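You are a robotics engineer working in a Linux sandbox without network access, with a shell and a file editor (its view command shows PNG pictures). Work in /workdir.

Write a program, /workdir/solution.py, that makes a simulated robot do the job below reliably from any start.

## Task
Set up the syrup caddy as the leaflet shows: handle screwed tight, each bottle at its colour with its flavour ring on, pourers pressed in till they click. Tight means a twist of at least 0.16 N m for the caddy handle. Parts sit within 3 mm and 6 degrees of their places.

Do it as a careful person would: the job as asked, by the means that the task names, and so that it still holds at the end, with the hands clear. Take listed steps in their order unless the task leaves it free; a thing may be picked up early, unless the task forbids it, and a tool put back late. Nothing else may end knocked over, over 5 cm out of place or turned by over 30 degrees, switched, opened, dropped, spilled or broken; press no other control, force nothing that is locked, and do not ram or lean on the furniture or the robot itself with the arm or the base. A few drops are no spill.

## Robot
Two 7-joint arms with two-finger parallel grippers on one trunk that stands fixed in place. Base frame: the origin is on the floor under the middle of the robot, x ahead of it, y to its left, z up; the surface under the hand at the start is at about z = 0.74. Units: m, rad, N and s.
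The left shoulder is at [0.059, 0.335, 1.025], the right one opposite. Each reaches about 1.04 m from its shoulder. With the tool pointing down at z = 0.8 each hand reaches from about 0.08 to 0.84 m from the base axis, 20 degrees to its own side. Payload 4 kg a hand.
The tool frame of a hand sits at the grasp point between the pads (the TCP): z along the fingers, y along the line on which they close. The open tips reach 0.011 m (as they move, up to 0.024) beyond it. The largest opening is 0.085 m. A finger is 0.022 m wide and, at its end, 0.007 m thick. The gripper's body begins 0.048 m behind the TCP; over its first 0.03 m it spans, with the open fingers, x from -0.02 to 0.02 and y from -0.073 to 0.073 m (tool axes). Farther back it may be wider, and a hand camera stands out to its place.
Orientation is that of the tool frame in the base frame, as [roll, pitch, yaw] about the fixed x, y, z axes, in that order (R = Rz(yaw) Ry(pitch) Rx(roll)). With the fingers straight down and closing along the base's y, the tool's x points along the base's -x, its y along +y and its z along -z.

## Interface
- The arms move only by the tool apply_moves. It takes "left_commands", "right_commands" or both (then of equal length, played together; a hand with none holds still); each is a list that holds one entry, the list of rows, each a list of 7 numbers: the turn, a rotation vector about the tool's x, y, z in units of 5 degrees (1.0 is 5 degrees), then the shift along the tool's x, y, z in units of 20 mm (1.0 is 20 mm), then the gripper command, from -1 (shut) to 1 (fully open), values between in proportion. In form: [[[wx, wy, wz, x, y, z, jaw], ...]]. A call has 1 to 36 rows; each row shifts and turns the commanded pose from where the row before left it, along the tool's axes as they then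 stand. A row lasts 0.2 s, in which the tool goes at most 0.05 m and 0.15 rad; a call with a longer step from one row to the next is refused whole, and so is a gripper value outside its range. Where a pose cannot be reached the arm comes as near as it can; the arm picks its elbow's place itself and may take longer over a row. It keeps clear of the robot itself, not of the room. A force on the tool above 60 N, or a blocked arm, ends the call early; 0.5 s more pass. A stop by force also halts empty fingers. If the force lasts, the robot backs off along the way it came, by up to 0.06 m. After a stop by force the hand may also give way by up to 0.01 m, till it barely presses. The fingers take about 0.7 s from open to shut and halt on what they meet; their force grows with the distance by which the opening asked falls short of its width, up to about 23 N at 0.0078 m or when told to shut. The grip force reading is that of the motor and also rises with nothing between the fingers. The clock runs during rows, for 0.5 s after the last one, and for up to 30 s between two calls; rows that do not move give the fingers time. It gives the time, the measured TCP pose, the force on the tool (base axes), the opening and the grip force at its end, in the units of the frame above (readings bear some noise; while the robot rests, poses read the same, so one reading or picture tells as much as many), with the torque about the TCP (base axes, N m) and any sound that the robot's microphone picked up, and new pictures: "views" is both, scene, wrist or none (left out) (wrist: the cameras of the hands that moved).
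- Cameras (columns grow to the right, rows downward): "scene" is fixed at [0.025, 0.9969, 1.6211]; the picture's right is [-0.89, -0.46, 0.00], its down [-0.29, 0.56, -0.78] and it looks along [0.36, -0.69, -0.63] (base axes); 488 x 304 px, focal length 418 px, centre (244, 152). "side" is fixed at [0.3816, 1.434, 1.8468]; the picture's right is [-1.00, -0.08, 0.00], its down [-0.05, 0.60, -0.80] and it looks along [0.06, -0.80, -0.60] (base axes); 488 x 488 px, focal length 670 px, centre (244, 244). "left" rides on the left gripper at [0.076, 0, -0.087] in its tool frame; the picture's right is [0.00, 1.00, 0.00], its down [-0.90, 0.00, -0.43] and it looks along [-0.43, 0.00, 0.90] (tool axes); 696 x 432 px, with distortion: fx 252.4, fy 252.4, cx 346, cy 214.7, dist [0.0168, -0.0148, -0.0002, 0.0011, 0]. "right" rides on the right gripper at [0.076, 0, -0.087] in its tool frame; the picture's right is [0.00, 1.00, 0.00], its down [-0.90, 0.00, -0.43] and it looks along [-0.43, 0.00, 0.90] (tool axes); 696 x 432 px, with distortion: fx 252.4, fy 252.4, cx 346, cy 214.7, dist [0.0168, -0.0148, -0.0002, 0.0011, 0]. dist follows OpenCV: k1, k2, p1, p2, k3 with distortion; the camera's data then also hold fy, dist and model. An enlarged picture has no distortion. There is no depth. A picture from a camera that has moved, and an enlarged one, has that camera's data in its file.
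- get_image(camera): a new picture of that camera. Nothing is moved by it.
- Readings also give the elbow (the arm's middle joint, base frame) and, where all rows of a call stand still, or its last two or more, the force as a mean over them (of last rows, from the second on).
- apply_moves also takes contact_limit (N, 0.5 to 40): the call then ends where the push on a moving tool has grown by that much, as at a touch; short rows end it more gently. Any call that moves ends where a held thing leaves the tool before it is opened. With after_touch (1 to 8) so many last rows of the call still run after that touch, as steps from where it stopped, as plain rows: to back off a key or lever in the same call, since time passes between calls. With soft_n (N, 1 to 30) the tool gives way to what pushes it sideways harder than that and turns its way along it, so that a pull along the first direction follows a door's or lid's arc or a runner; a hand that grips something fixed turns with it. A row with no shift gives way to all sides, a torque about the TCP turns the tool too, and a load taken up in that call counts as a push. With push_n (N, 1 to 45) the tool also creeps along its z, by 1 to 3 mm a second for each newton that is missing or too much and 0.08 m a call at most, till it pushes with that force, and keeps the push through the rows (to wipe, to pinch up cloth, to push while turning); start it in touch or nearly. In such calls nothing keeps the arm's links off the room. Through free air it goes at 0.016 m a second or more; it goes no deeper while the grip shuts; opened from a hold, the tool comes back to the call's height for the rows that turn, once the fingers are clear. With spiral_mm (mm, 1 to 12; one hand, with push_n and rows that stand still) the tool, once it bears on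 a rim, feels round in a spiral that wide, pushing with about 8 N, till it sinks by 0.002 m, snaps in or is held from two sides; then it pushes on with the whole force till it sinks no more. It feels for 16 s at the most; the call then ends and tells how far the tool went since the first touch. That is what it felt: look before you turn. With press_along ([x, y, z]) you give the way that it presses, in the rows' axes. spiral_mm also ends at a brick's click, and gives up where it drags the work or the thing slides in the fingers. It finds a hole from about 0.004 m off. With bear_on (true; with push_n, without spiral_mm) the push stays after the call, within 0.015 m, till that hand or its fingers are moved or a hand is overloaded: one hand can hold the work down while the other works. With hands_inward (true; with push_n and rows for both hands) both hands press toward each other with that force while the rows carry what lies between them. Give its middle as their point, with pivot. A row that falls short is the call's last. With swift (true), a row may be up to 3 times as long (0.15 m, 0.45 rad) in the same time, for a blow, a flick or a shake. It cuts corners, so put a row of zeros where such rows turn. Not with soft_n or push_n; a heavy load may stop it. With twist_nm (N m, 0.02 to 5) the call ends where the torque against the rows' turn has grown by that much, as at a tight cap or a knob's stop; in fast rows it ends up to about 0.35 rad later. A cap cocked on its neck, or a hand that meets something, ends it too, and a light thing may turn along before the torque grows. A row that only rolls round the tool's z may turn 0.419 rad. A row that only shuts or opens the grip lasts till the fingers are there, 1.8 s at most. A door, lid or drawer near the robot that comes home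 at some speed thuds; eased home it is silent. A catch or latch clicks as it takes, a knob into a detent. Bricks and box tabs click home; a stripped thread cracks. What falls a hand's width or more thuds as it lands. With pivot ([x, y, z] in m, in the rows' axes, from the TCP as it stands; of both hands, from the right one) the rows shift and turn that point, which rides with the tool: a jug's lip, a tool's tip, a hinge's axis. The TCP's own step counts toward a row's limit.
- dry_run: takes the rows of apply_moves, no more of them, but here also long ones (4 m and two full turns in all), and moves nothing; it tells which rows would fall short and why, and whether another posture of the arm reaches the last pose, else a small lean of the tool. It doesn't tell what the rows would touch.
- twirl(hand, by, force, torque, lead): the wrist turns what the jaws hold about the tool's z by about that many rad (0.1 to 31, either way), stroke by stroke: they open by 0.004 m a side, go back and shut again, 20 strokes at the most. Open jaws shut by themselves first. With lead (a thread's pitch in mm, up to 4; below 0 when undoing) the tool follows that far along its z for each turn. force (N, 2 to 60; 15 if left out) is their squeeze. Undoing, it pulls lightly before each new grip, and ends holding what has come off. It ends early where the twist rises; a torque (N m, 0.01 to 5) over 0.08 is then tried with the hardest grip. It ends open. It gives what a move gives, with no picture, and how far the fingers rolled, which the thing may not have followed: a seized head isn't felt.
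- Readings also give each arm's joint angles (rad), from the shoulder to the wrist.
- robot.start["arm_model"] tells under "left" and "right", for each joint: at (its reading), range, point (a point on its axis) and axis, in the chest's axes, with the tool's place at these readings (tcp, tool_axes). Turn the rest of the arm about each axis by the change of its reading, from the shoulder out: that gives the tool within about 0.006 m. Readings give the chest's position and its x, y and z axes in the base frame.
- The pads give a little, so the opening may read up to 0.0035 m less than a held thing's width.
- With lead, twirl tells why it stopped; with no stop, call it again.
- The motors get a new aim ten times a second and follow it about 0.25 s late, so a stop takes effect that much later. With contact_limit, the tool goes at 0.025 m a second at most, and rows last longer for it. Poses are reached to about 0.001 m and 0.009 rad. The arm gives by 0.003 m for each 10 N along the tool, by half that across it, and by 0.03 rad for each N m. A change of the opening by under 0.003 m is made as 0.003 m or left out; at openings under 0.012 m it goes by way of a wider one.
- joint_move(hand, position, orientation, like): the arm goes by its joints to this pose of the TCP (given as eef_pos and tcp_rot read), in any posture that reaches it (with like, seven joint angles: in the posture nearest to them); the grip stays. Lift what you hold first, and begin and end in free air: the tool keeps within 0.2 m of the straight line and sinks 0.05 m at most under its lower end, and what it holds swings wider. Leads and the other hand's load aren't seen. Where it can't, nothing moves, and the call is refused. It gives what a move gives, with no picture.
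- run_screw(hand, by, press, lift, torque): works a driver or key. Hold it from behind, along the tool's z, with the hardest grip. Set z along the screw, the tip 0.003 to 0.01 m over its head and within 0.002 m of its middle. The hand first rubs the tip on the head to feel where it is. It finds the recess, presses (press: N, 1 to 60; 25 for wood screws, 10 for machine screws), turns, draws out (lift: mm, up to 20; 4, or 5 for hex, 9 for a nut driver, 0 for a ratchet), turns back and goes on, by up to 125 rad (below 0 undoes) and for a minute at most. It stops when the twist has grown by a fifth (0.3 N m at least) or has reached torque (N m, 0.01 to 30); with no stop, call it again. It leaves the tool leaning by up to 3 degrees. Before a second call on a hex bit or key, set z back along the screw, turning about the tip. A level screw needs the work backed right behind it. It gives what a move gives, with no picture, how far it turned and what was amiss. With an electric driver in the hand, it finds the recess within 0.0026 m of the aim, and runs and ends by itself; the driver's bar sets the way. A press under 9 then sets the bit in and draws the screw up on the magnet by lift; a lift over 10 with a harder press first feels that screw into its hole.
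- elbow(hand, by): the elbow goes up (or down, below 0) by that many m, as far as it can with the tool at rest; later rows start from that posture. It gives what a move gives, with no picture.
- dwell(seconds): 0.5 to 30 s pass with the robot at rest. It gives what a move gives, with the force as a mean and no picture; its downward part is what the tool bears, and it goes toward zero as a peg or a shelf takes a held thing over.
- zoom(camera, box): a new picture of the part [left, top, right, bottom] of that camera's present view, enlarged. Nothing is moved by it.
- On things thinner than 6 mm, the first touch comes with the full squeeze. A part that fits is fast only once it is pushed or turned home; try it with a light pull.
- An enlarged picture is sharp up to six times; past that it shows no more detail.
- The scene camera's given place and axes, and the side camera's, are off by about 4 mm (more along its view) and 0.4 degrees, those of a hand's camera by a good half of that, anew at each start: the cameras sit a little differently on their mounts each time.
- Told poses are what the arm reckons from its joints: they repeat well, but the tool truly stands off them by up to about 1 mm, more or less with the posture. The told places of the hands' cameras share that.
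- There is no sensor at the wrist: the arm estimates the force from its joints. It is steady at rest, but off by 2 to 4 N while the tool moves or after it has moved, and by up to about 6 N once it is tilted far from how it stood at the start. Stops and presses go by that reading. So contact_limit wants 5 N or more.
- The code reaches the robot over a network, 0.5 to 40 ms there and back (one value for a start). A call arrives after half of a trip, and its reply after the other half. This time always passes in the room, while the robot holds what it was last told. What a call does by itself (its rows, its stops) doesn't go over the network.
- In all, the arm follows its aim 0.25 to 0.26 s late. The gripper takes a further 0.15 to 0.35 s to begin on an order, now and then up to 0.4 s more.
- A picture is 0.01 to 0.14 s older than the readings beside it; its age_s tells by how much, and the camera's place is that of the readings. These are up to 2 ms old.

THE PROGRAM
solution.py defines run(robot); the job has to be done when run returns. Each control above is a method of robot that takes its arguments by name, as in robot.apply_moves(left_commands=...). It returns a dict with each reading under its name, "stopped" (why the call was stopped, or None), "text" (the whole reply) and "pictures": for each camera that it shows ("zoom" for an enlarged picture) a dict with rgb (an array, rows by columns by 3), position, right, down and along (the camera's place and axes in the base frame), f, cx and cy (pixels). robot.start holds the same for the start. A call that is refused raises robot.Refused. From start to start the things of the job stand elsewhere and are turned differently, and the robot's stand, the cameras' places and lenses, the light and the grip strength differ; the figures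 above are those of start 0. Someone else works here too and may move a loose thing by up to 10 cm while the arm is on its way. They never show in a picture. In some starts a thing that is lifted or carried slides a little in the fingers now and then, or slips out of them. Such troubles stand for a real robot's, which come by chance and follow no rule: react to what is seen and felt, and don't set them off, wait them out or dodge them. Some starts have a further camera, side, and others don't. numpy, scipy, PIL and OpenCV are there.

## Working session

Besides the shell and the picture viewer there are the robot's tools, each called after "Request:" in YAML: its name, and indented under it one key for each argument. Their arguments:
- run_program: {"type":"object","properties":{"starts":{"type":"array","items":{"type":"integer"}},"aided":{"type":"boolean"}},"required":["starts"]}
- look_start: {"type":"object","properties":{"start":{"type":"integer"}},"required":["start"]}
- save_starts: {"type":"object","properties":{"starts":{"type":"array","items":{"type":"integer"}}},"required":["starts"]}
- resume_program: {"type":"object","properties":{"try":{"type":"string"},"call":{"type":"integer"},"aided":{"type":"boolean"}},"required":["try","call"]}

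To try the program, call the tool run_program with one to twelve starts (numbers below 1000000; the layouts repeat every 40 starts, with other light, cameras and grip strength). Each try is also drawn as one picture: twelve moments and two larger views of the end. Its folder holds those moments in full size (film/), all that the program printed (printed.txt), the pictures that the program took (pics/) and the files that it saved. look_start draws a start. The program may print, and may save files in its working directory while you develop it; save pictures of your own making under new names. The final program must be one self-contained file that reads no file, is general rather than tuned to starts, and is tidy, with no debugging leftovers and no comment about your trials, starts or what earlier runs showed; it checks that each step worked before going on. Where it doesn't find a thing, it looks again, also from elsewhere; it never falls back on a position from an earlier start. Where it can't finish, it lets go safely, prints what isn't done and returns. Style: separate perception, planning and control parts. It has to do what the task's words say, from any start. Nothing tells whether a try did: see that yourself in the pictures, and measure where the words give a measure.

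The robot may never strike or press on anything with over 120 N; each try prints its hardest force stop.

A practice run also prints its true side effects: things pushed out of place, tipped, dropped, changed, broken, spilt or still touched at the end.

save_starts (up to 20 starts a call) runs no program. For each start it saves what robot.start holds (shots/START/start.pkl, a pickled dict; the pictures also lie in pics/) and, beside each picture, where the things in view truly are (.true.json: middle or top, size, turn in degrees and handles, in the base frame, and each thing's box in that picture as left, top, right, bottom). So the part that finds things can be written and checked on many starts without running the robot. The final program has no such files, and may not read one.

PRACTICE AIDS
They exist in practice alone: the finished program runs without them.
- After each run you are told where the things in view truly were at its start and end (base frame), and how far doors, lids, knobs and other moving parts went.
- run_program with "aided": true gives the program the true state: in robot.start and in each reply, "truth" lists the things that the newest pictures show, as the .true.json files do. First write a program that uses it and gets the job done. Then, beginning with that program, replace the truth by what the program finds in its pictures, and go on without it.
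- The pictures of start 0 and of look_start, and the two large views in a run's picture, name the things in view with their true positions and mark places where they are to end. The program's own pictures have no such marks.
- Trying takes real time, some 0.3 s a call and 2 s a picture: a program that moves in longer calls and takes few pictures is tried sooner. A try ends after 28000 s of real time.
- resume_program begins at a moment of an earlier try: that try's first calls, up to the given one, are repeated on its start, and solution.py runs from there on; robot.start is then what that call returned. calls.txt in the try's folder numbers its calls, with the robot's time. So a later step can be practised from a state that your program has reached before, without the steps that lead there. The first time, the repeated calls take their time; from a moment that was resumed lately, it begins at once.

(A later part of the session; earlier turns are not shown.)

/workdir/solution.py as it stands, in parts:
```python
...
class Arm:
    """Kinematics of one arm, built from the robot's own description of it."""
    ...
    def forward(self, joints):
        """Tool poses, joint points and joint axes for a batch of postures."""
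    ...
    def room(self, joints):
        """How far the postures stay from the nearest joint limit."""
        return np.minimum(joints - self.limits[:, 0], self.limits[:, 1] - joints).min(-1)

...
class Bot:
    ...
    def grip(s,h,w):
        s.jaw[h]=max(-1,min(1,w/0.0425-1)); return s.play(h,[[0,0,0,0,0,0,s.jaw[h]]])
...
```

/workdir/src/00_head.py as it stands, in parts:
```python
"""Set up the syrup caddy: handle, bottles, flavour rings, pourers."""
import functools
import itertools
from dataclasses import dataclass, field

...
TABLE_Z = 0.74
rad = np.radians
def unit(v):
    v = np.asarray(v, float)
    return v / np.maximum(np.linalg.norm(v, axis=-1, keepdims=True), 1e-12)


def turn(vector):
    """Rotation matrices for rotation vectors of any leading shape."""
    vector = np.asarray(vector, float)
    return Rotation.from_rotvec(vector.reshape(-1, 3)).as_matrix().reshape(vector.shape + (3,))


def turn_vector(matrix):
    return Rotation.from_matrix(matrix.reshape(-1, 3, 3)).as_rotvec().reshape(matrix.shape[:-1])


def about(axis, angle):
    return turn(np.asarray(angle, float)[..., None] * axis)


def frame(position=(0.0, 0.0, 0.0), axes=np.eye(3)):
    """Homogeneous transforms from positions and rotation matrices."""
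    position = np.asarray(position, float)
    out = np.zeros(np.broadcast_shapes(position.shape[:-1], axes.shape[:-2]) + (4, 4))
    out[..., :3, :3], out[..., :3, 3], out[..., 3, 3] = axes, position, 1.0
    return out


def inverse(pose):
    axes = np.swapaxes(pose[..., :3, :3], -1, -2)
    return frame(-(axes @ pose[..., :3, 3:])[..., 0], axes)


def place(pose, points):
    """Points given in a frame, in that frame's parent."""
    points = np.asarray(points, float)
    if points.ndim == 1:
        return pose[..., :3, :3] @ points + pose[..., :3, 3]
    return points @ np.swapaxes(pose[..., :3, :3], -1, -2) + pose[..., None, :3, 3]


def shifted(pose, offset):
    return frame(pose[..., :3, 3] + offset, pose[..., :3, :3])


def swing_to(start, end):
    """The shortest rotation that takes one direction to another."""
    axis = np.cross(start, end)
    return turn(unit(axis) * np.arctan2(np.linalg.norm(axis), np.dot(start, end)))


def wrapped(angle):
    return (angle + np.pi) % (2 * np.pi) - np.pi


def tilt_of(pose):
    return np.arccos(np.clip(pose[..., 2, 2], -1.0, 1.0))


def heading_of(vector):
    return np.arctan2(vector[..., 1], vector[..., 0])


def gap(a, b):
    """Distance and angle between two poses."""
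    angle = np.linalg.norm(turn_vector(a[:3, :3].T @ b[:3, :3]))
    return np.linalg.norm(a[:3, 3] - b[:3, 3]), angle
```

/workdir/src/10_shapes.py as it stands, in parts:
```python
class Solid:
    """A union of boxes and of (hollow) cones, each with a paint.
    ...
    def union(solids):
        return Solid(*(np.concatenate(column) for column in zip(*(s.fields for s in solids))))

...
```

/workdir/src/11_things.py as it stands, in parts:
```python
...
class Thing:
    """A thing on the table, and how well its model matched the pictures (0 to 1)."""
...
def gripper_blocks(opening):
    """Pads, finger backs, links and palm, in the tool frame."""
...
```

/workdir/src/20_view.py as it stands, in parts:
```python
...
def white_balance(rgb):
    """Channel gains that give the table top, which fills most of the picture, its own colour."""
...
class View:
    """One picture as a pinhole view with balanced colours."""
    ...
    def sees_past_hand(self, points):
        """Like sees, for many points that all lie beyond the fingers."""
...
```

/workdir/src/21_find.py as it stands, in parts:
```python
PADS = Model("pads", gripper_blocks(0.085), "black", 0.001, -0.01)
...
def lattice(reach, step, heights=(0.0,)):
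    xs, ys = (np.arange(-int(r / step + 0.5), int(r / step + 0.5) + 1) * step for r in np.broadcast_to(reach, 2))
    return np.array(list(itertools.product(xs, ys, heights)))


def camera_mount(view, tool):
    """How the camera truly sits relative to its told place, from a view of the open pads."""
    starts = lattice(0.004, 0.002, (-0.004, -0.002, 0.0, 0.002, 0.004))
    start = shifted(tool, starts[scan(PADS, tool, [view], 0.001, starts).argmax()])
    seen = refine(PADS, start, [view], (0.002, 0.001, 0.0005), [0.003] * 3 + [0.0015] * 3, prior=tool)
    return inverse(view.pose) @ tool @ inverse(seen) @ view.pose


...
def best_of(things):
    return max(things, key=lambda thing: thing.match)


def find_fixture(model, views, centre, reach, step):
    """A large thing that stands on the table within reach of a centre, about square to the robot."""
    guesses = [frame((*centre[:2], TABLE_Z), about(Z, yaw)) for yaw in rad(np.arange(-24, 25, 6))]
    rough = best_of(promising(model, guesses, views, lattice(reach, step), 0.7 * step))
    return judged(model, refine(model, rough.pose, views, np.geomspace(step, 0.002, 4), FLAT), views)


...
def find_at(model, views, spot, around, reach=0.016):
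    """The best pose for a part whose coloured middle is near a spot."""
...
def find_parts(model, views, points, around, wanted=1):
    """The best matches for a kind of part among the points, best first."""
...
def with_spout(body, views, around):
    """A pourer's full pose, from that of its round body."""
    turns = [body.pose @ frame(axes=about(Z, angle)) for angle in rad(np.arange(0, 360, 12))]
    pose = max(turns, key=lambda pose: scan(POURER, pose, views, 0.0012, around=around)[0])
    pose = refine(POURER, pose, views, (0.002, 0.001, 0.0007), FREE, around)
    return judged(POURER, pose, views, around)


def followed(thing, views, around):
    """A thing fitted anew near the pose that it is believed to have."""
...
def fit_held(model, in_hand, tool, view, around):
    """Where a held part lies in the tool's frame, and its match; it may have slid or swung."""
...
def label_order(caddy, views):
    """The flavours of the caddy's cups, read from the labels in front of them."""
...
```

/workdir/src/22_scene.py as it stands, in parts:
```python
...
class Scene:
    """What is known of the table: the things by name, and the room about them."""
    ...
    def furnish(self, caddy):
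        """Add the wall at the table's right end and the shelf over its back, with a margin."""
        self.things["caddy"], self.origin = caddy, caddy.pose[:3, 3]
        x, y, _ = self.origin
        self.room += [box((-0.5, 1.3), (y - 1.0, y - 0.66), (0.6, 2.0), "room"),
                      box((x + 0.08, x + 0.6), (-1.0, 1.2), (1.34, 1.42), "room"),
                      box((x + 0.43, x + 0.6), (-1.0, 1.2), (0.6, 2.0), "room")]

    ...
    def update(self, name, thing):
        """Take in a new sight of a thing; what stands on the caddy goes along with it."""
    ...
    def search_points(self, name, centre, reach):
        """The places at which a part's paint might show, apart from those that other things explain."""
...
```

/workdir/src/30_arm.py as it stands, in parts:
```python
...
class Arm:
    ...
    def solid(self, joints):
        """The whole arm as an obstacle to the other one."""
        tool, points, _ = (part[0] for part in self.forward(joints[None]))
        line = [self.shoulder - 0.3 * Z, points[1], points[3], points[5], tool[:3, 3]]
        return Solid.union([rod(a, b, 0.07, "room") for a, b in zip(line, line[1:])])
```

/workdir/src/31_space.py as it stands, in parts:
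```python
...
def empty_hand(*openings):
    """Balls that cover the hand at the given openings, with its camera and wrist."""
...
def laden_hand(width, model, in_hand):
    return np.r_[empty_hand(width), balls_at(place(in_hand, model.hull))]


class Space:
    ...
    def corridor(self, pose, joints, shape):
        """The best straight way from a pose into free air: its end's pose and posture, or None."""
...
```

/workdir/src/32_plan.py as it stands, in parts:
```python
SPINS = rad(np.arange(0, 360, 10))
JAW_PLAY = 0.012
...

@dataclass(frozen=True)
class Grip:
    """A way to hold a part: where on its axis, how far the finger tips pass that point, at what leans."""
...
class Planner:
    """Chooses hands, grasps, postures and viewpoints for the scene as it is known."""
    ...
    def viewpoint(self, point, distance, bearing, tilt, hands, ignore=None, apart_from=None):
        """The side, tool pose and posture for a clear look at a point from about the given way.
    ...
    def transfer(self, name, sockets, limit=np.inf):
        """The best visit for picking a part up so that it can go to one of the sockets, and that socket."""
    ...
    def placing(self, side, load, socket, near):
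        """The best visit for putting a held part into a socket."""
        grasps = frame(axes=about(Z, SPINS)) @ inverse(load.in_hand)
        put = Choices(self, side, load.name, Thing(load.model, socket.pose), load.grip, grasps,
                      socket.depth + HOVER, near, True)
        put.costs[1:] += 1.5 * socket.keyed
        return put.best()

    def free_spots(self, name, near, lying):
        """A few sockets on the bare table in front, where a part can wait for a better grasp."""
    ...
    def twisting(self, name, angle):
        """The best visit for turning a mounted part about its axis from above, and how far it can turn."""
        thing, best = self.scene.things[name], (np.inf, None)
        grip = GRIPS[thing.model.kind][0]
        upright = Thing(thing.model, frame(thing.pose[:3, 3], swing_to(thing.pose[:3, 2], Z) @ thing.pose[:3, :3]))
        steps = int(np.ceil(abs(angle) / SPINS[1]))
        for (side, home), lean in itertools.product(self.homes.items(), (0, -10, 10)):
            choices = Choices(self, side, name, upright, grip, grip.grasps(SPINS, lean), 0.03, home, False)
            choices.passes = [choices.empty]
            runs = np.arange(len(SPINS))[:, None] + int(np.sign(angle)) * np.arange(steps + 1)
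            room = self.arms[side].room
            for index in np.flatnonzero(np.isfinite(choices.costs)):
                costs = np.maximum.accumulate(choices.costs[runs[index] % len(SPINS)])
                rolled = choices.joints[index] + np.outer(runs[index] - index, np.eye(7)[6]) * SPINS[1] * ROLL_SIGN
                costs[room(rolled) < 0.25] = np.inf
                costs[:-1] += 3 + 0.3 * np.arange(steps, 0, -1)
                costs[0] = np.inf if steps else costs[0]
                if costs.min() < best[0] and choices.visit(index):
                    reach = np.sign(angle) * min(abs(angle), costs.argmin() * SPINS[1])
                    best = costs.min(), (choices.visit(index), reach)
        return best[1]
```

```bash
cd /workdir; python3 - <<'E'
p='src/32_plan.py'; s=open(p).read()
s=s.replace("""            room = self.arms[side].room
""","""            arm = self.arms[side]
            roll = np.eye(7)[6] * SPINS[1] * np.sign(arm.forward(home[None])[2][0, 6, 2])
""").replace("""                rolled = choices.joints[index] + np.outer(runs[index] - index, np.eye(7)[6]) * SPINS[1] * ROLL_SIGN
                costs[room(rolled) < 0.25] = np.inf
""","""                costs[arm.room(choices.joints[index] + np.outer(runs[index] - index, roll)) < 0.25] = np.inf
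""")
open(p,'w').write(s)
E
cat > src/40_hand.py <<'E'


# ======================================================================================
# Control
# ======================================================================================

SIDES = ("left", "right")
FULL_OPENING = 0.085
WIDE_BOX = [128, 0, 568, 273]
PADS_BOX = [190, 230, 510, 428]


class Trouble(Exception):
    """A step did not go as planned."""


@dataclass
class Load:
    """A part in the fingers, and its pose in the tool frame."""

    name: str
    model: Model
    grip: Grip
    in_hand: np.ndarray


class Hand:
    """One arm with its gripper and its camera, as the robot's controls offer them."""

    def __init__(self, robot, readings, side):
        self.robot, self.readings, self.side = robot, readings, side
        self.opening, self.load = FULL_OPENING, None
        picture = robot.start["pictures"][side]
        self.gains, self.mount = [white_balance(picture["rgb"])], np.eye(4)
        self.lens = picture["f"], np.array([picture["cx"], picture["cy"]]), np.array(picture["rgb"].shape[1::-1])
        self.camera = inverse(self.pose) @ View(picture, np.ones(3)).pose

    @property
    def pose(self):
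        axes = Rotation.from_euler("xyz", self.readings[f"{self.side}_tcp_rot"]).as_matrix()
        return frame(self.readings[f"{self.side}_eef_pos"], axes)

    @property
    def joints(self):
        return np.array(self.readings[f"{self.side}_joint angles"])

    @property
    def width(self):
        return self.readings[f"{self.side}_grip_width"]

    @property
    def shape(self):
        if self.load:
            return laden_hand(self.load.grip.width, self.load.model, self.load.in_hand)
        return empty_hand(round(self.width, 3))

    def _call(self, control, **arguments):
        try:
            reply = getattr(self.robot, control)(**arguments)
        except self.robot.Refused as refusal:
            raise Trouble(f"{control} was refused: {refusal}") from None
        self.readings.update(reply)
        return reply

    def _play(self, rows, **options):
        jaw = float(np.clip(2 * self.opening / FULL_OPENING - 1, -1, 1))
        commands = [[[float(value) for value in row] + [jaw] for row in rows]]
        return self._call("apply_moves", **{f"{self.side}_commands": commands}, **options)

    def _rows(self, target, step, swing):
        start = self.pose
        spin, shift = turn_vector(start[:3, :3].T @ target[:3, :3]), target[:3, 3] - start[:3, 3]
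        count = int(np.clip(np.ceil(max(np.linalg.norm(shift) / step, np.linalg.norm(spin) / swing)), 1, 36))
        return [np.r_[spin / count / rad(5), shift / count / 0.02 @ start[:3, :3] @ turn(spin * i / count)]
                for i in range(count)]

    def travel(self, pose, joints):
        reply = self._call("joint_move", hand=self.side, position=pose[:3, 3].tolist(), like=joints.tolist(),
                           orientation=Rotation.from_matrix(pose[:3, :3]).as_euler("xyz").tolist())
        if reply["stopped"] or gap(self.pose, pose)[0] > 0.01:
            raise Trouble(f"the arm did not arrive: {reply['stopped']}")

    def push(self, target, step, limit=None):
        """Go straight toward a pose until the force has grown by the limit."""
        return self._play(self._rows(target, step, 0.1), **({"contact_limit": limit} if limit else {}))

    def slide(self, target, step=0.02, limit=None, tolerance=0.002):
        """Go straight to a pose, which must be reached."""
        for _ in range(4):
            distance, angle = gap(self.pose, target)
            if distance < tolerance and angle < 0.006 + 10 * tolerance:
                return
            self.push(target, step, limit)
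        if gap(self.pose, target)[0] > tolerance + 0.002:
            raise Trouble("the hand was held up on its way")

    def set_opening(self, opening):
        self.opening = opening
        self._play([np.zeros(6)])
        if opening and abs(self.width - opening) > 0.004:
            self._play([np.zeros(6)] * 3)

    def feel_for_hole(self, force):
        """Bear down and feel round in a spiral till the held part sinks in."""
        return self._play([np.zeros(6)] * 5, push_n=force, spiral_mm=4, press_along=(-self.pose[2, :3]).tolist())

    def run_down(self, torque):
        return self._call("twirl", hand=self.side, by=30, force=15, torque=torque, lead=1.0)

    def twist(self, torque):
        """Roll on about the tool's axis, bearing down, till the torque has grown by so much."""
        return self._play([0.3 * np.eye(6)[2]] * 30, push_n=15, twist_nm=torque)

    def picture(self, box):
        return self._call("zoom", camera=self.side, box=[int(edge) for edge in box])["pictures"]["zoom"]

    def view_of(self, picture):
        """A view from a picture that was taken in the hand's present pose."""
        fingers = Solid.union(gripper_blocks(self.width)).at(self.pose)
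        return View(picture, np.median(self.gains, axis=0), self.mount, fingers)

    def wide_view(self):
        picture = self.picture(WIDE_BOX)
        self.gains.append(white_balance(picture["rgb"]))
        return self.view_of(picture)

    def close_view(self, points, margin):
        """An enlarged view that holds the points and a margin about them."""
        focal, centre, size = self.lens
        local = place(inverse(self.pose @ self.camera), points)
        depth = np.maximum(local[:, 2:], 0.03)
        pixels, border = centre + focal * local[:, :2] / depth, focal * margin / depth
        low, high = np.clip((pixels - border).min(0), 0, size), np.clip((pixels + border).max(0), 0, size)
        half = size / 2 * np.clip(((high - low) / size).max(), 1 / 6, 0.98)
        middle = np.clip((low + high) / 2, half, size - half)
        return self.view_of(self.picture(np.r_[middle - half, middle + half]))

    def calibrate(self):
        """Find how the camera sits on the hand from a picture of the open pads."""
        self.set_opening(FULL_OPENING)
        self.mount = np.eye(4)
        self.mount = camera_mount(self.view_of(self.picture(PADS_BOX)), self.pose)


class Mover:
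    """Moves the arms about the scene on planned ways, one at a time."""

    def __init__(self, hands, planner):
        self.hands, self.planner = hands, planner

    def other(self, hand):
        return next(other for other in self.hands.values() if other is not hand)

    def space(self, hand):
        other = self.other(hand)
        return self.planner.space(hand.side, other=self.planner.arms[other.side].solid(other.joints))

    def is_parked(self, hand):
        return np.abs(hand.joints - self.planner.homes[hand.side]).max() < 0.15

    def withdraw(self, hand):
        """Come out from among the things into free air."""
        way = self.space(hand).corridor(hand.pose, hand.joints, hand.shape)
        hand.slide(way[0] if way else shifted(hand.pose, 0.05 * Z))

    def _route(self, hand, pose, joints):
        if np.abs(hand.joints - joints).max() < 0.01:
            return
        self.withdraw(hand)
        upright = hand.load.in_hand if hand.load and hand.load.model.kind == "bottle" else None
        route = self.space(hand).route(hand.joints, joints, hand.shape, self.planner.homes[hand.side], upright)
        if route is None:
            raise Trouble("no free way was found for the arm")
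        poses = self.planner.arms[hand.side].forward(route)[0]
        for waypoint, posture in zip([*poses[:-1], pose], route):
            hand.travel(waypoint, posture)

    def park(self, hand):
        home = self.planner.homes[hand.side]
        if not self.is_parked(hand):
            self._route(hand, self.planner.arms[hand.side].forward(home[None])[0][0], home)

    def go(self, hand, pose, joints):
        self.park(self.other(hand))
        self._route(hand, pose, joints)
E
cat > src/41_scout.py <<'E'


SEEN = {"caddy": 0.3, "board": 0.2, "leaflet": 0.3, "handle": 0.38, "ring": 0.45, "bottle": 0.36, "pourer": 0.4}
SURE = {"handle": 0.5, "ring": 0.55, "bottle": 0.5, "pourer": 0.55}
SURVEY = [(-0.05, 0.10, 10, 15), (0.12, 0.16, 25, 28), (0.12, 0.32, -20, 28), (-0.05, 0.32, -30, 18)]


def is_seen(thing):
    return thing.match >= SEEN[thing.model.kind]


class Scout:
    """Takes the hands' cameras to where they are needed, and keeps the scene up to date."""

    def __init__(self, hands, scene, planner, mover):
        self.hands, self.scene, self.planner, self.mover = hands, scene, planner, mover
        self.surveys = 0

    def _aim(self, point, distance, bearing, tilt, **options):
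        """Bring a free hand's camera to bear on a point; the hand that is out already is preferred."""
        free = {side: (hand.joints, round(hand.width, 3), 0.8 * self.mover.is_parked(hand))
                for side, hand in self.hands.items() if not hand.load and side in options.get("sides", SIDES)}
        options.pop("sides", None)
        for scale in (1.0, 1.25, 1.5):
            found = self.planner.viewpoint(point, scale * distance, rad(bearing), rad(tilt), free, **options)
            if found:
                self.mover.go(self.hands[found[0]], *found[1:])
                return self.hands[found[0]]
        raise Trouble("no viewpoint was found")

    def _survey(self):
        """Wide views of the whole table; each survey looks from somewhat other ways."""
        views, swing = [], (0, 30, -30)[self.surveys % 3]
        for side, sign in zip(SIDES, (1, -1)):
            aims = SURVEY + [(-0.2, 0.42, -40, 15), (-0.2, 0.12, 0, 12)] * (self.surveys > 0)
            for x, y, bearing, tilt in aims if not self.hands[side].load else ():
                point = self.scene.origin + (x, sign * y, 0.03)
                with contextlib.suppress(Trouble):
                    views.append(self._aim(point, 0.38, sign * (bearing + swing), tilt, sides=[side]).wide_view())
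        self.surveys += 1
        return views

    def _find_caddy(self, start_views):
        views = start_views
        for x, y in ((0.55, 0.15), (0.55, -0.15), (0.65, 0.0), (0.45, 0.0)):
            caddy = find_fixture(CADDY, views[-2:], (0.58, 0.03), (0.2, 0.3), 0.008)
            if is_seen(caddy):
                return caddy
            views = views + [self._aim(np.array([x, y, TABLE_Z]), 0.42, 0, 15).wide_view()]
        raise Trouble("the caddy was not found")

    def _check_fixtures(self, views):
        """Find again those of the large things that the views show to be gone from their places."""
        for name, thing in list(self.scene.things.items()):
            near = [view for view in views if view.sees_past_hand(place(thing.pose, thing.model.skin)).mean() > 0.6]
            if name not in PARTS and near:
                found = followed(thing, near, self.scene.around(name))
                if not is_seen(found):
                    found = find_fixture(thing.model, near, thing.pose[:3, 3], 0.12, 0.008,
                                         heading_of(thing.pose[:3, 0]))
                if is_seen(found):
                    self.scene.update(name, found)

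    def _leads(self, name, views, centre, reach, wanted=1):
        """The likely poses of a part, best first."""
        model = POURER_BODY if PARTS[name] is POURER else PARTS[name]
        points = self.scene.search_points(name, centre, reach)
        leads = find_parts(model, views, points, self.scene.around(name), wanted)
        return [Thing(PARTS[name], lead.pose, lead.match) for lead in leads if lead.match > 0.15]

    def take_stock(self, start_views):
        """Find everything on the table, and have a closer look at what is not plain."""
        self.scene.furnish(self._find_caddy(start_views))
        views = start_views + self._survey()
        self._check_fixtures(views[2:])
        for name, (model, offset) in FIXTURES.items():
            self.scene.things[name] = find_fixture(model, views[2:], self.scene.origin + offset, (0.08, 0.1), 0.01)
        self.scene.flavours = label_order(self.scene.things["caddy"], views[2:])
        for name in PARTS:
            if name not in self.scene.things:
                alike = [other for other in PARTS if PARTS[other] is PARTS[name]]
                leads = self._leads(name, views, self.scene.origin, (0.4, 0.6), len(alike))
                self.scene.things.update(zip(alike, leads))
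        for name in sorted(PARTS, key=lambda name: (PARTS[name].kind != "bottle", "pourer" in name)):
            if name not in self.scene.things or self.scene.things[name].match < SURE[PARTS[name].kind]:
                with contextlib.suppress(Trouble):
                    self.locate(name, views)

    def inspect(self, name):
        """Look closely at a part from two sides; it is forgotten if it is not there."""
        believed, views = self.scene.things[name], []
        points = place(believed.pose, believed.model.hull)
        middle = points.mean(0)
        for bearing in (35, -35):
            hand = self._aim(middle, 0.21 + believed.model.radius / 2, bearing, 36, ignore=name,
                             apart_from=views[0].eye if views else None)
            views.append(hand.close_view(points, 0.03))
        around = self.scene.around(name)
        model = POURER_BODY if believed.model is POURER else believed.model
        found = followed(Thing(model, believed.pose), views, around)
        if found.match < SURE[model.kind] + 0.08:
            found = best_of([found, find_at(model, views, believed.middle, around, 0.024)])
        if not is_seen(found):
            del self.scene.things[name]
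            return False
        self.scene.update(name, with_spout(found, views, around) if model is POURER_BODY else found)
        return True

    def _pursue(self, name, views, centre, reach):
        """Follow up the leads to a part that the views give."""
        for lead in self._leads(name, views, centre, reach)[:3]:
            self.scene.things[name] = lead
            if self.inspect(name):
                return True
        return False

    def look_round(self, point):
        views = [self._aim(point, 0.36, bearing, 22).wide_view() for bearing in (-40, 40)]
        self._check_fixtures(views)
        return views

    def locate(self, name, views=None):
        """A part's true pose: looked for where it was, then near there, then all over the table."""
        last = self.scene.things.get(name)
        if last and self.inspect(name) or views and self._pursue(name, views, self.scene.origin, (0.4, 0.6)):
            return self.scene.things[name]
        spot = last and np.r_[last.middle[:2], TABLE_Z + 0.03]
        if last and self._pursue(name, self.look_round(spot), spot, 0.17):
            return self.scene.things[name]
        for _ in range(2):
            views = self._survey()
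            self._check_fixtures(views)
            if self._pursue(name, views, self.scene.origin, (0.4, 0.65)):
                return self.scene.things[name]
        raise Missing(f"the {name} was not found")
E
cat > src/50_job.py <<'E'


TRIES = 6
PLACE_TOLERANCE, TILT_TOLERANCE, SPOUT_TOLERANCE = 0.0028, rad(5), rad(2.5)
TOUCH, PRESS = 7, 26
RUN_DOWN_TORQUE, TIGHT_TORQUE = 0.12, 0.32


def is_seated(thing, socket):
    offset = thing.pose[:3, 3] - socket.pose[:3, 3]
    return (np.linalg.norm(offset[:2]) < PLACE_TOLERANCE + 0.001 and abs(offset[2]) < 0.004
            and tilt_of(thing.pose) < TILT_TOLERANCE)


def seating_pose(tool, in_hand, socket):
    """The tool pose, near the given one, that puts a held part on its socket's seat."""
    axes = (tool @ in_hand)[:3, :3]
    axes = swing_to(axes[:, 2], socket.pose[:3, 2]) @ axes
    if socket.keyed and abs(heading_of(socket.pose[:3, :3].T @ axes[:, 0])) < rad(8):
        axes = socket.pose[:3, :3]
    return frame(socket.pose[:3, 3], axes) @ inverse(in_hand)


class Handler:
    """Picks parts up and puts them down, looking and feeling at each stage."""

    def __init__(self, hands, scene, planner, mover, scout):
        self.hands, self.scene, self.planner, self.mover, self.scout = hands, scene, planner, mover, scout

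    def check_hold(self, hand):
        """A part that has left the fingers is noted as lying under them."""
        load = hand.load
        if hand.width < load.grip.width - 0.008:
            below = np.r_[place(hand.pose @ load.in_hand, load.model.middle)[:2], TABLE_Z]
            self.scene.things[load.name], hand.load = Thing(load.model, frame(below)), None
            raise Trouble(f"the {load.name} slipped out of the fingers")

    def take_hold(self, name, visit):
        """Go to a part, see that it is still there, and shut the fingers on it."""
        hand, believed = self.hands[visit.side], self.scene.things[name]
        self.mover.withdraw(hand)
        hand.set_opening(visit.grip.width + JAW_PLAY)
        self.mover.go(hand, visit.outer, visit.joints)
        hand.slide(shifted(visit.pose, visit.rise * Z), limit=TOUCH + 2)
        view = hand.close_view(place(believed.pose, believed.model.hull), 0.012)
        found = followed(believed, [view], self.scene.around(name))
        if found.match < 0.8 * SEEN[found.model.kind]:
            raise Trouble(f"the {name} is no longer where it was")
        self.scene.update(name, found)
        grasp_point = visit.grip.height * Z
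        pose = shifted(visit.pose, place(found.pose, grasp_point) - place(believed.pose, grasp_point))
        hand.slide(shifted(pose, visit.rise * Z), tolerance=0.001)
        hand.slide(pose, 0.005, TOUCH, tolerance=0.0006)
        hand.set_opening(0.0)
        if not -0.0065 < hand.width - visit.grip.width < 0.003:
            hand.set_opening(visit.grip.width + JAW_PLAY)
            raise Trouble(f"the fingers missed the {name}")
        return hand

    def pick(self, name, visit):
        hand = self.take_hold(name, visit)
        thing = self.scene.things.pop(name)
        in_hand = inverse(hand.pose) @ thing.pose
        held_at = place(in_hand, visit.grip.height * Z) * (1, 0, 1)
        axes = swing_to(in_hand[:3, 2], unit(in_hand[:3, 2] * (1, 0, 1))) @ in_hand[:3, :3]
        hand.load = Load(name, thing.model, visit.grip, frame(held_at - visit.grip.height * axes[:, 2], axes))
        hand.slide(shifted(hand.pose, visit.rise * Z), 0.01)
        self.check_hold(hand)
        return hand

    def let_go(self, hand, rise):
        """Open the fingers, leave the part where it is and rise from it."""
        load = hand.load
        self.scene.things[load.name] = Thing(load.model, hand.pose @ load.in_hand)
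        hand.load = None
        hand.set_opening(load.grip.width + JAW_PLAY)
        hand.slide(shifted(hand.pose, rise * Z), 0.01)

    def _sight(self, hand, socket):
        """Measure how the part lies in the fingers and where the thing that takes it stands."""
        load, host = hand.load, socket.host and self.scene.things[socket.host]
        self.check_hold(hand)
        points = place(hand.pose @ load.in_hand, load.model.hull)
        mouth = socket.pose[:3, 3] + socket.depth * Z
        around_mouth = mouth + lattice(0.05 if socket.host == "caddy" else 0.02, 0.01, (0.0, -0.03))
        view = hand.close_view(np.r_[points, around_mouth] if host else points, 0.008)
        in_hand, match = fit_held(load.model, load.in_hand, hand.pose, view, self.scene.around())
        if match > 0.6 * SEEN[load.model.kind]:
            load.in_hand = in_hand
        if host:
            around = Solid.union([self.scene.around(socket.host), load.model.solid.at(hand.pose @ load.in_hand)])
            found = followed(host, [view], around)
            if found.match < 0.7 * SEEN[host.model.kind]:
                return False
            self.scene.update(socket.host, found)
        return True

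    def _lower(self, hand, seated, force=TOUCH):
        """Go down till the part bears on something, and tell how far it then is above its seat."""
        for _ in range(3):
            start = hand.pose[2, 3]
            hand.push(shifted(hand.pose, (seated[2, 3] - 0.006 - start) * Z), 0.002, force)
            if hand.pose[2, 3] - seated[2, 3] < 0.004 or start - hand.pose[2, 3] < 0.001:
                break
        self.check_hold(hand)
        return hand.pose[2, 3] - seated[2, 3]

    def _insert(self, hand, socket):
        """Line the part up over its socket and lower it onto the seat, feeling for the hole if need be."""
        seated = seating_pose(hand.pose, hand.load.in_hand, socket)
        hand.slide(shifted(seated, (socket.depth + 0.005) * Z), 0.005, TOUCH, tolerance=0.0003)
        left = self._lower(hand, seated)
        if socket.host and left > 0.6 * socket.depth:
            hand.feel_for_hole(9)
            left = self._lower(hand, seated)
        return left < 0.0045 or not socket.host

    def put(self, hand, find_socket):
        """Carry the held part to a socket and seat it there; the fingers stay shut."""
        for _ in range(3):
            socket = find_socket()
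            visit = self.planner.placing(hand.side, hand.load, socket, hand.joints)
            if not visit:
                raise Trouble(f"no way was found to put the {hand.load.name} in its place")
            self.mover.go(hand, visit.outer, visit.joints)
            for tries in range(4):
                if not self._sight(hand, socket):
                    break
                socket = find_socket()
                seated = seating_pose(visit.pose, hand.load.in_hand, socket)
                if gap(seated, visit.pose)[0] > 0.015:
                    break
                if tries and self._insert(hand, socket):
                    return visit
                hand.slide(shifted(seated, visit.rise * Z), 0.01, None if tries else TOUCH + 2, tolerance=0.001)
            else:
                raise Trouble(f"the {hand.load.name} would not go in")
            self.mover.withdraw(hand)
            if socket.host:
                self.scout.look_round(self.scene.things["caddy"].pose[:3, 3])
        raise Trouble(f"the place of the {hand.load.name} was not seen")

    def press(self, hand):
        """Press the held part down firmly, and tell whether it clicked."""
        reply = hand.push(shifted(hand.pose, -0.014 * Z), 0.0007, PRESS)
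        return "snap" in reply["text"] or "click" in reply["text"]

    def set_down(self, hand):
        """Leave the held part safely on the bare table."""
        name = hand.load.name
        for lying in sorted((False, True), key=lambda lying: lying != (hand.load.model.kind in ("handle", "pourer"))):
            for socket in self.planner.free_spots(name, hand.pose[:3, 3], lying):
                if hand.load and self.planner.placing(hand.side, hand.load, socket, hand.joints):
                    with contextlib.suppress(Trouble):
                        return self.let_go(hand, self.put(hand, lambda: socket).rise + 0.02)
        if hand.load:
            hand.push(shifted(hand.pose, (TABLE_Z - hand.pose[2, 3]) * Z), 0.01, TOUCH)
            self.let_go(hand, 0.05)


class Job:
    """The leaflet's steps in their order, each checked and tried again where it failed."""

    def __init__(self, robot):
        readings, start = dict(robot.start), robot.start
        chest = frame(start["chest position"], np.array(start["chest axes"]).T)
        self.hands = {side: Hand(robot, readings, side) for side in SIDES}
        self.scene = Scene()
        self.planner = Planner({side: Arm(start["arm_model"][side], chest) for side in SIDES}, self.scene)
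        self.mover = Mover(self.hands, self.planner)
        self.scout = Scout(self.hands, self.scene, self.planner, self.mover)
        self.handler = Handler(self.hands, self.scene, self.planner, self.mover, self.scout)
        self.start_pictures = start["pictures"]
        self.tight, self.clicked, self.pourers, self.done = False, set(), {}, set()

    def steps(self):
        order = [self.scene.flavours[cup] for cup in (1, 2, 0, 3)]
        return [("handle", None)] + [(kind, flavour) for kind in ("bottle", "ring", "pourer") for flavour in order]

    def do(self):
        for hand in self.hands.values():
            hand.calibrate()
        self.scout.take_stock([hand.view_of(self.start_pictures[side]) for side, hand in self.hands.items()])
        for kind, flavour in self.steps():
            if kind in ("handle", "bottle") or ("bottle", flavour) in self.done:
                self._persist(kind, flavour)

    def _persist(self, kind, flavour):
        failures = 0
        for _ in range(2 * TRIES):
            self.planner.variety = 0.4 * failures
            try:
                if self._advance(kind, flavour):
                    self.done.add((kind, flavour))
                    break
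            except Trouble as trouble:
                print(f"{flavour or 'caddy'} {kind}: {trouble}")
                failures += TRIES if isinstance(trouble, Missing) else 1
                self.make_safe()
                if failures >= TRIES:
                    break
        self.planner.variety = 0.0

    def _name(self, kind, flavour):
        if kind != "pourer":
            return f"{flavour} {kind}" if flavour else kind
        if flavour not in self.pourers:
            free = [name for name in PARTS if PARTS[name] is POURER and name not in self.pourers.values()]
            self.pourers[flavour] = min(free, key=lambda name: (
                (tilt_of(self.scene.things[name].pose) > rad(20), self.scene.things[name].pose[0, 3])
                if name in self.scene.things else (2, 0.0)))
        return self.pourers[flavour]

    def _advance(self, kind, flavour):
        """Look at a part and do the next thing that it needs; true once it needs nothing."""
        name = self._name(kind, flavour)
        thing = self.scout.locate(name)
        socket = self.scene.socket(kind, flavour)
        if not is_seated(thing, socket):
            self._bring(name, lambda: self.scene.socket(kind, flavour))
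        elif kind == "handle" and not self.tight:
            self._screw_tight()
        elif kind == "pourer":
            angle = wrapped(heading_of(socket.pose[:3, 0]) - heading_of(thing.pose[:3, 0]))
            if name in self.clicked and abs(angle) < SPOUT_TOLERANCE:
                return True
            self._finish_pourer(name, angle)
        else:
            return True
        return False

    def _bring(self, name, find_socket):
        """Take a part to its socket, or else to a spot from which that can be done."""
        thing = self.scene.things[name]
        self.clicked.discard(name)
        plan = self.planner.transfer(name, [find_socket()])
        for lying in (True,) if thing.model.kind in ("handle", "pourer") else (False, True):
            plan = plan or self.planner.transfer(name, self.planner.free_spots(name, thing.middle, lying))
        if not plan:
            raise Trouble(f"no grasp was found for the {name}")
        visit, socket = plan
        hand = self.handler.pick(name, visit)
        visit = self.handler.put(hand, find_socket if socket.host else lambda: socket)
        if socket.keyed and self.handler.press(hand):
            self.clicked.add(name)
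        self.handler.let_go(hand, visit.rise)

    def _take_from_above(self, name, angle):
        plan = self.planner.twisting(name, angle)
        if not plan:
            raise Trouble(f"the {name} cannot be reached from above")
        return self.handler.take_hold(name, plan[0]), *plan

    def _screw_tight(self):
        hand, visit, _ = self._take_from_above("handle", 0.0)
        for _ in range(4):
            if hand.run_down(RUN_DOWN_TORQUE)["stopped"]:
                break
        hand.set_opening(0.0)
        self.tight = "torque" in (hand.twist(TIGHT_TORQUE)["stopped"] or "")
        hand.set_opening(visit.grip.width + JAW_PLAY)
        hand.slide(shifted(hand.pose, 0.04 * Z), 0.01)

    def _finish_pourer(self, name, angle):
        """Turn the spout toward the labels, and press the pourer in if it has not clicked."""
        hand, visit, angle = self._take_from_above(name, angle)
        axis = frame(self.scene.things[name].pose[:3, 3])
        for part in np.diff(np.linspace(0, angle, 2 + int(abs(angle) / 0.5))):
            motion = axis @ frame(axes=about(Z, part)) @ inverse(axis)
            hand.slide(motion @ hand.pose)
            self.scene.things[name].pose = motion @ self.scene.things[name].pose
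        if name not in self.clicked:
            self.handler.press(hand)
            self.clicked.add(name)
        hand.set_opening(visit.grip.width + JAW_PLAY)
        hand.slide(shifted(hand.pose, visit.rise * Z), 0.01)

    def make_safe(self):
        """Put down what is held, open the fingers and bring the hands into free air."""
        for hand in self.hands.values():
            with contextlib.suppress(Trouble):
                if hand.load:
                    self.handler.check_hold(hand)
                    self.handler.set_down(hand)
            with contextlib.suppress(Trouble):
                if not hand.load and hand.opening == 0:
                    hand.set_opening(min(hand.width + JAW_PLAY, FULL_OPENING))
                self.mover.withdraw(hand)

    def finish(self):
        self.make_safe()
        for hand in self.hands.values():
            with contextlib.suppress(Trouble):
                self.mover.park(hand)
        undone = [f"{flavour or 'caddy'} {kind}" for kind, flavour in self.steps() if (kind, flavour) not in self.done]
        print("Not done: " + ", ".join(undone) if undone else "The caddy is set up.")


def run(robot):
    job = Job(robot)
    try:
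        job.do()
    except Trouble as trouble:
        print(trouble)
    finally:
        job.finish()
E
python3 - <<'E'
p='/workdir/src/00_head.py'; s=open(p).read()
s=s.replace('import functools\n','import contextlib\nimport functools\n').replace('import dataclass, field','import dataclass')
open(p,'w').write(s)
p='/workdir/src/40_hand.py'; s=open(p).read()
s=s.replace('''@dataclass
class Load:''','''class Missing(Trouble):
    """A part is nowhere to be seen."""


@dataclass
class Load:''')
open(p,'w').write(s)
p='/workdir/src/21_find.py'; s=open(p).read()
s=s.replace('def find_fixture(model, views, centre, reach, step):','def find_fixture(model, views, centre, reach, step, heading=0.0):').replace('about square to the robot."""','turned about to a heading."""').replace("about(Z, yaw)) for yaw in rad(np.arange(-24, 25, 6))]","about(Z, heading + yaw)) for yaw in rad(np.arange(-24, 25, 6))]")
open(p,'w').write(s)
E
cat > dev/trace.py <<'E'


# ---------------------------------------------------------------- development tracing
import time as _time, pickle as _pickle, traceback as _tb, os as _os
np.set_printoptions(precision=4, suppress=True, linewidth=220)
_LOG = open('log.txt', 'w'); _S = dict(t=0.0, n=0, truth=[], depth=0, views=[], cpu=_time.process_time())
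def log(*a): print('%6.1f #%-3d' % (_S['t'], _S['n']), ' ' * _S['depth'], *a, file=_LOG, flush=True)
_H = {'handle': 0.08, 'bottle': 0.058, 'ring': 0.0075, 'pourer': 0.036}
def _tname(m):
    return {'handle': 'caddy handle', 'bottle': m.tone + ' syrup bottle', 'ring': m.tone + ' flavour ring', 'pourer': 'pourer', 'caddy': 'syrup caddy'}.get(m.kind)
def desc(th):
    if th is None: return 'None'
    m = th.model; c = place(th.pose, np.array([0, 0, _H[m.kind]]) if m.kind in _H else np.array([-0.007, 0, 0.022]) * (m.kind == 'caddy'))
    s = '%s/%s m%.2f %s t%.0f h%.0f' % (m.kind, m.tone[:3], th.match, c.round(4), np.degrees(tilt_of(th.pose)), np.degrees(heading_of(th.pose[:3, 0] if tilt_of(th.pose) < 0.2 else th.pose[:3, 2])))
    tt = [t for t in _S['truth'] if t['name'] == _tname(m)]
    if tt:
        t = min(tt, key=lambda t: np.linalg.norm(c - t['centre'])); s += ' ERR%s t%d y%d' % (((c - t['centre']) * 1e3).round(1), t['tilt'], t['yaw'] + 90)
    return s
class _Proxy:
    def __init__(s, r): s.r, s.start, s.Refused = r, r.start, r.Refused
    def __getattr__(s, k):
        def f(**kw):
            try: rep = getattr(s.r, k)(**kw)
            except s.r.Refused as e: log('REFUSED', k, kw if k != 'apply_moves' else '', e); raise
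            _S['n'] += 1; _S['t'] = rep.get('time', _S['t'])
            if rep.get('truth'): _S['truth'] = rep['truth']
            if k != 'zoom':
                h = kw.get('hand') or ('left' if 'left_commands' in kw else 'right')
                extra = [l for l in rep['text'].split('\n') if not l.startswith(('left_', 'right_', 'time:', 'chest', 'left joints', 'right joints', 'stops so far', 'hardest'))]
                opts = {a: b for a, b in kw.items() if a in ('contact_limit', 'push_n', 'spiral_mm', 'twist_nm', 'torque')}
                if extra or opts or VERBOSE:
                    log('.', k[:5], h[0], opts or '', np.array(rep[h + '_eef_pos']), 'F', rep[h + '_contact_force'], 'Tz', rep[h + '_torque'][2], 'w', rep[h + '_grip_width'], ' | '.join(e.split('; the commanded')[0].replace('the force on the tool changed by as much as was asked', 'touch') for e in extra))
                if k == 'joint_move' and np.abs(np.array(rep[h + '_joint angles']) - kw['like']).max() > 0.1: log('POSTURE', np.array(rep[h + '_joint angles']) - kw['like'])
            return rep
        return f
VERBOSE = False
def _wrap(owner, name, before=None, after=None):
    g = globals() if owner is None else None
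    f = g[name] if g else getattr(owner, name)
    def w(*a, **k):
        t = _time.process_time()
        if before: log('>', name, before(*a, **k)); _S['depth'] += 1
        try: r = f(*a, **k)
        except Trouble as e:
            if not getattr(e, 'told', 0): log('!! TROUBLE in', name, e); e.told = 1
            raise
        finally: _S['depth'] -= bool(before)
        if after:
            o = after(r, *a, **k)
            if o is not None: log('=', name, o, '(%.1fs)' % (_time.process_time() - t) if _time.process_time() - t > 1 else '')
        return r
    if g: g[name] = w
    else: setattr(owner, name, w)
def _visit(v):
    if not v: return 'NONE'
    return '%s h%.3f at %s lean %.0f cam%+.1f out %s' % (v.side, v.grip.height, v.pose[:3, 3].round(3), 180 - np.degrees(tilt_of(v.pose)), v.pose[2, 0], (v.outer[:3, 3] - v.pose[:3, 3]).round(3))
def _keep(tag, views, things, around=None):
    """Save the views with their fits for offline work."""
    _os.makedirs('fits', exist_ok=True); rec = dict(tag=tag, truth=_S['truth'], around=around and around.fields, things=[(t.model.kind, t.model.tone, t.pose, t.match) for t in things], views=[v._rec for v in views])
    _pickle.dump(rec, open('fits/%03d_%s.pkl' % (_S['n'], tag), 'wb'))
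_vinit = View.__init__
def _vi(self, picture, gain, mount=np.eye(4), hand=None):
    _vinit(self, picture, gain, mount, hand)
    p = {k: v for k, v in picture.items() if k != 'rgb'}; p['jpg'] = cv2.imencode('.jpg', picture['rgb'], [1, 96])[1]
    self._rec = (p, gain, mount, hand and hand.fields)
View.__init__ = _vi
_wrap(Job, '_advance', lambda s, k, f: '=================== %s %s' % (k, f))
_wrap(Job, '_screw_tight', lambda s: ''); _wrap(Job, '_finish_pourer', lambda s, n, a: '%s %.1f' % (n, np.degrees(a))); _wrap(Job, 'make_safe', lambda s: '')
_wrap(Scout, 'take_stock', lambda *a: '', lambda r, s, v: '\n    '.join([str(s.scene.flavours)] + [n + ' ' + desc(t) for n, t in s.scene.things.items()]))
_wrap(Scout, '_survey', lambda s: '', lambda r, s: (_keep('survey', r, []), len(r))[1]); _wrap(Scout, 'look_round', lambda s, p: p)
_wrap(Scout, '_leads', None, lambda r, s, n, *a: n + ' ' + ' ; '.join('%.2f %s t%.0f' % (t.match, t.middle.round(3), np.degrees(tilt_of(t.pose))) for t in r))
_wrap(Scout, 'inspect', None, lambda r, s, n: n + ' ' + desc(s.scene.things.get(n)))
_wrap(None, 'followed', None, lambda r, t, v, a: (_keep('followed', v, [t, r], a), desc(r) + ' d%s' % ((r.middle - t.middle) * 1e3).round(1))[1] if len(v) < 3 else None)
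_wrap(None, 'find_at', None, lambda r, m, v, s, a, reach=0: desc(r) if reach else None)
_wrap(None, 'fit_held', None, lambda r, m, i, tool, v, a: (_keep('held', [v], [Thing(m, tool @ i), Thing(m, tool @ r[0], r[1]), Thing(PADS, tool)], a), desc(Thing(m, tool @ r[0], r[1])) + ' d%s %.1fdeg' % (((r[0] - i)[:3, 3] * 1e3).round(1), np.degrees(gap(i, r[0])[1])))[1])
_wrap(Planner, 'transfer', None, lambda r, s, n, k: (_visit(r[0]) + ' -> %s %s' % (r[1].host, r[1].pose[:3, 3].round(3))) if r else 'NONE')
_wrap(Planner, 'placing', None, lambda r, *a: _visit(r)); _wrap(Planner, 'twisting', None, lambda r, *a: _visit(r[0]) + ' by %.0f' % np.degrees(r[1]) if r else 'NONE')
_wrap(Space, 'route', None, lambda r, *a: 'NONE' if r is None else None if len(r) == 1 else '%d legs' % len(r))
_wrap(Handler, 'pick', lambda s, n, v: n); _wrap(Handler, 'put', lambda s, h, f: ''); _wrap(Handler, 'set_down', lambda s, h: ''); _wrap(Handler, '_lower', None, lambda r, *a: '%.1f mm' % (r * 1e3)); _wrap(Handler, 'press', None, lambda r, *a: r)
_wrap(Hand, 'travel'); _wrap(Hand, 'slide'); _wrap(Hand, 'calibrate', None, lambda r, s: (s.mount[:3, 3] * 1e3).round(1))
_run = run
def run(robot):
    try: _run(_Proxy(robot))
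    except Exception: log(_tb.format_exc()); raise
    finally: log('END cpu %.0f' % (_time.process_time() - _S['cpu']))
E
cat > dev/build.sh <<'E'
#!/bin/sh
cd /workdir
if [ "$1" = final ]; then cat src/*.py > solution.py; else cat src/*.py dev/trace.py $1 > solution.py; fi
python3 -m pyflakes solution.py 2>/dev/null; python3 -m py_compile solution.py && wc -l solution.py
E
chmod +x dev/build.sh; dev/build.sh
```

```text
2018 solution.py
```

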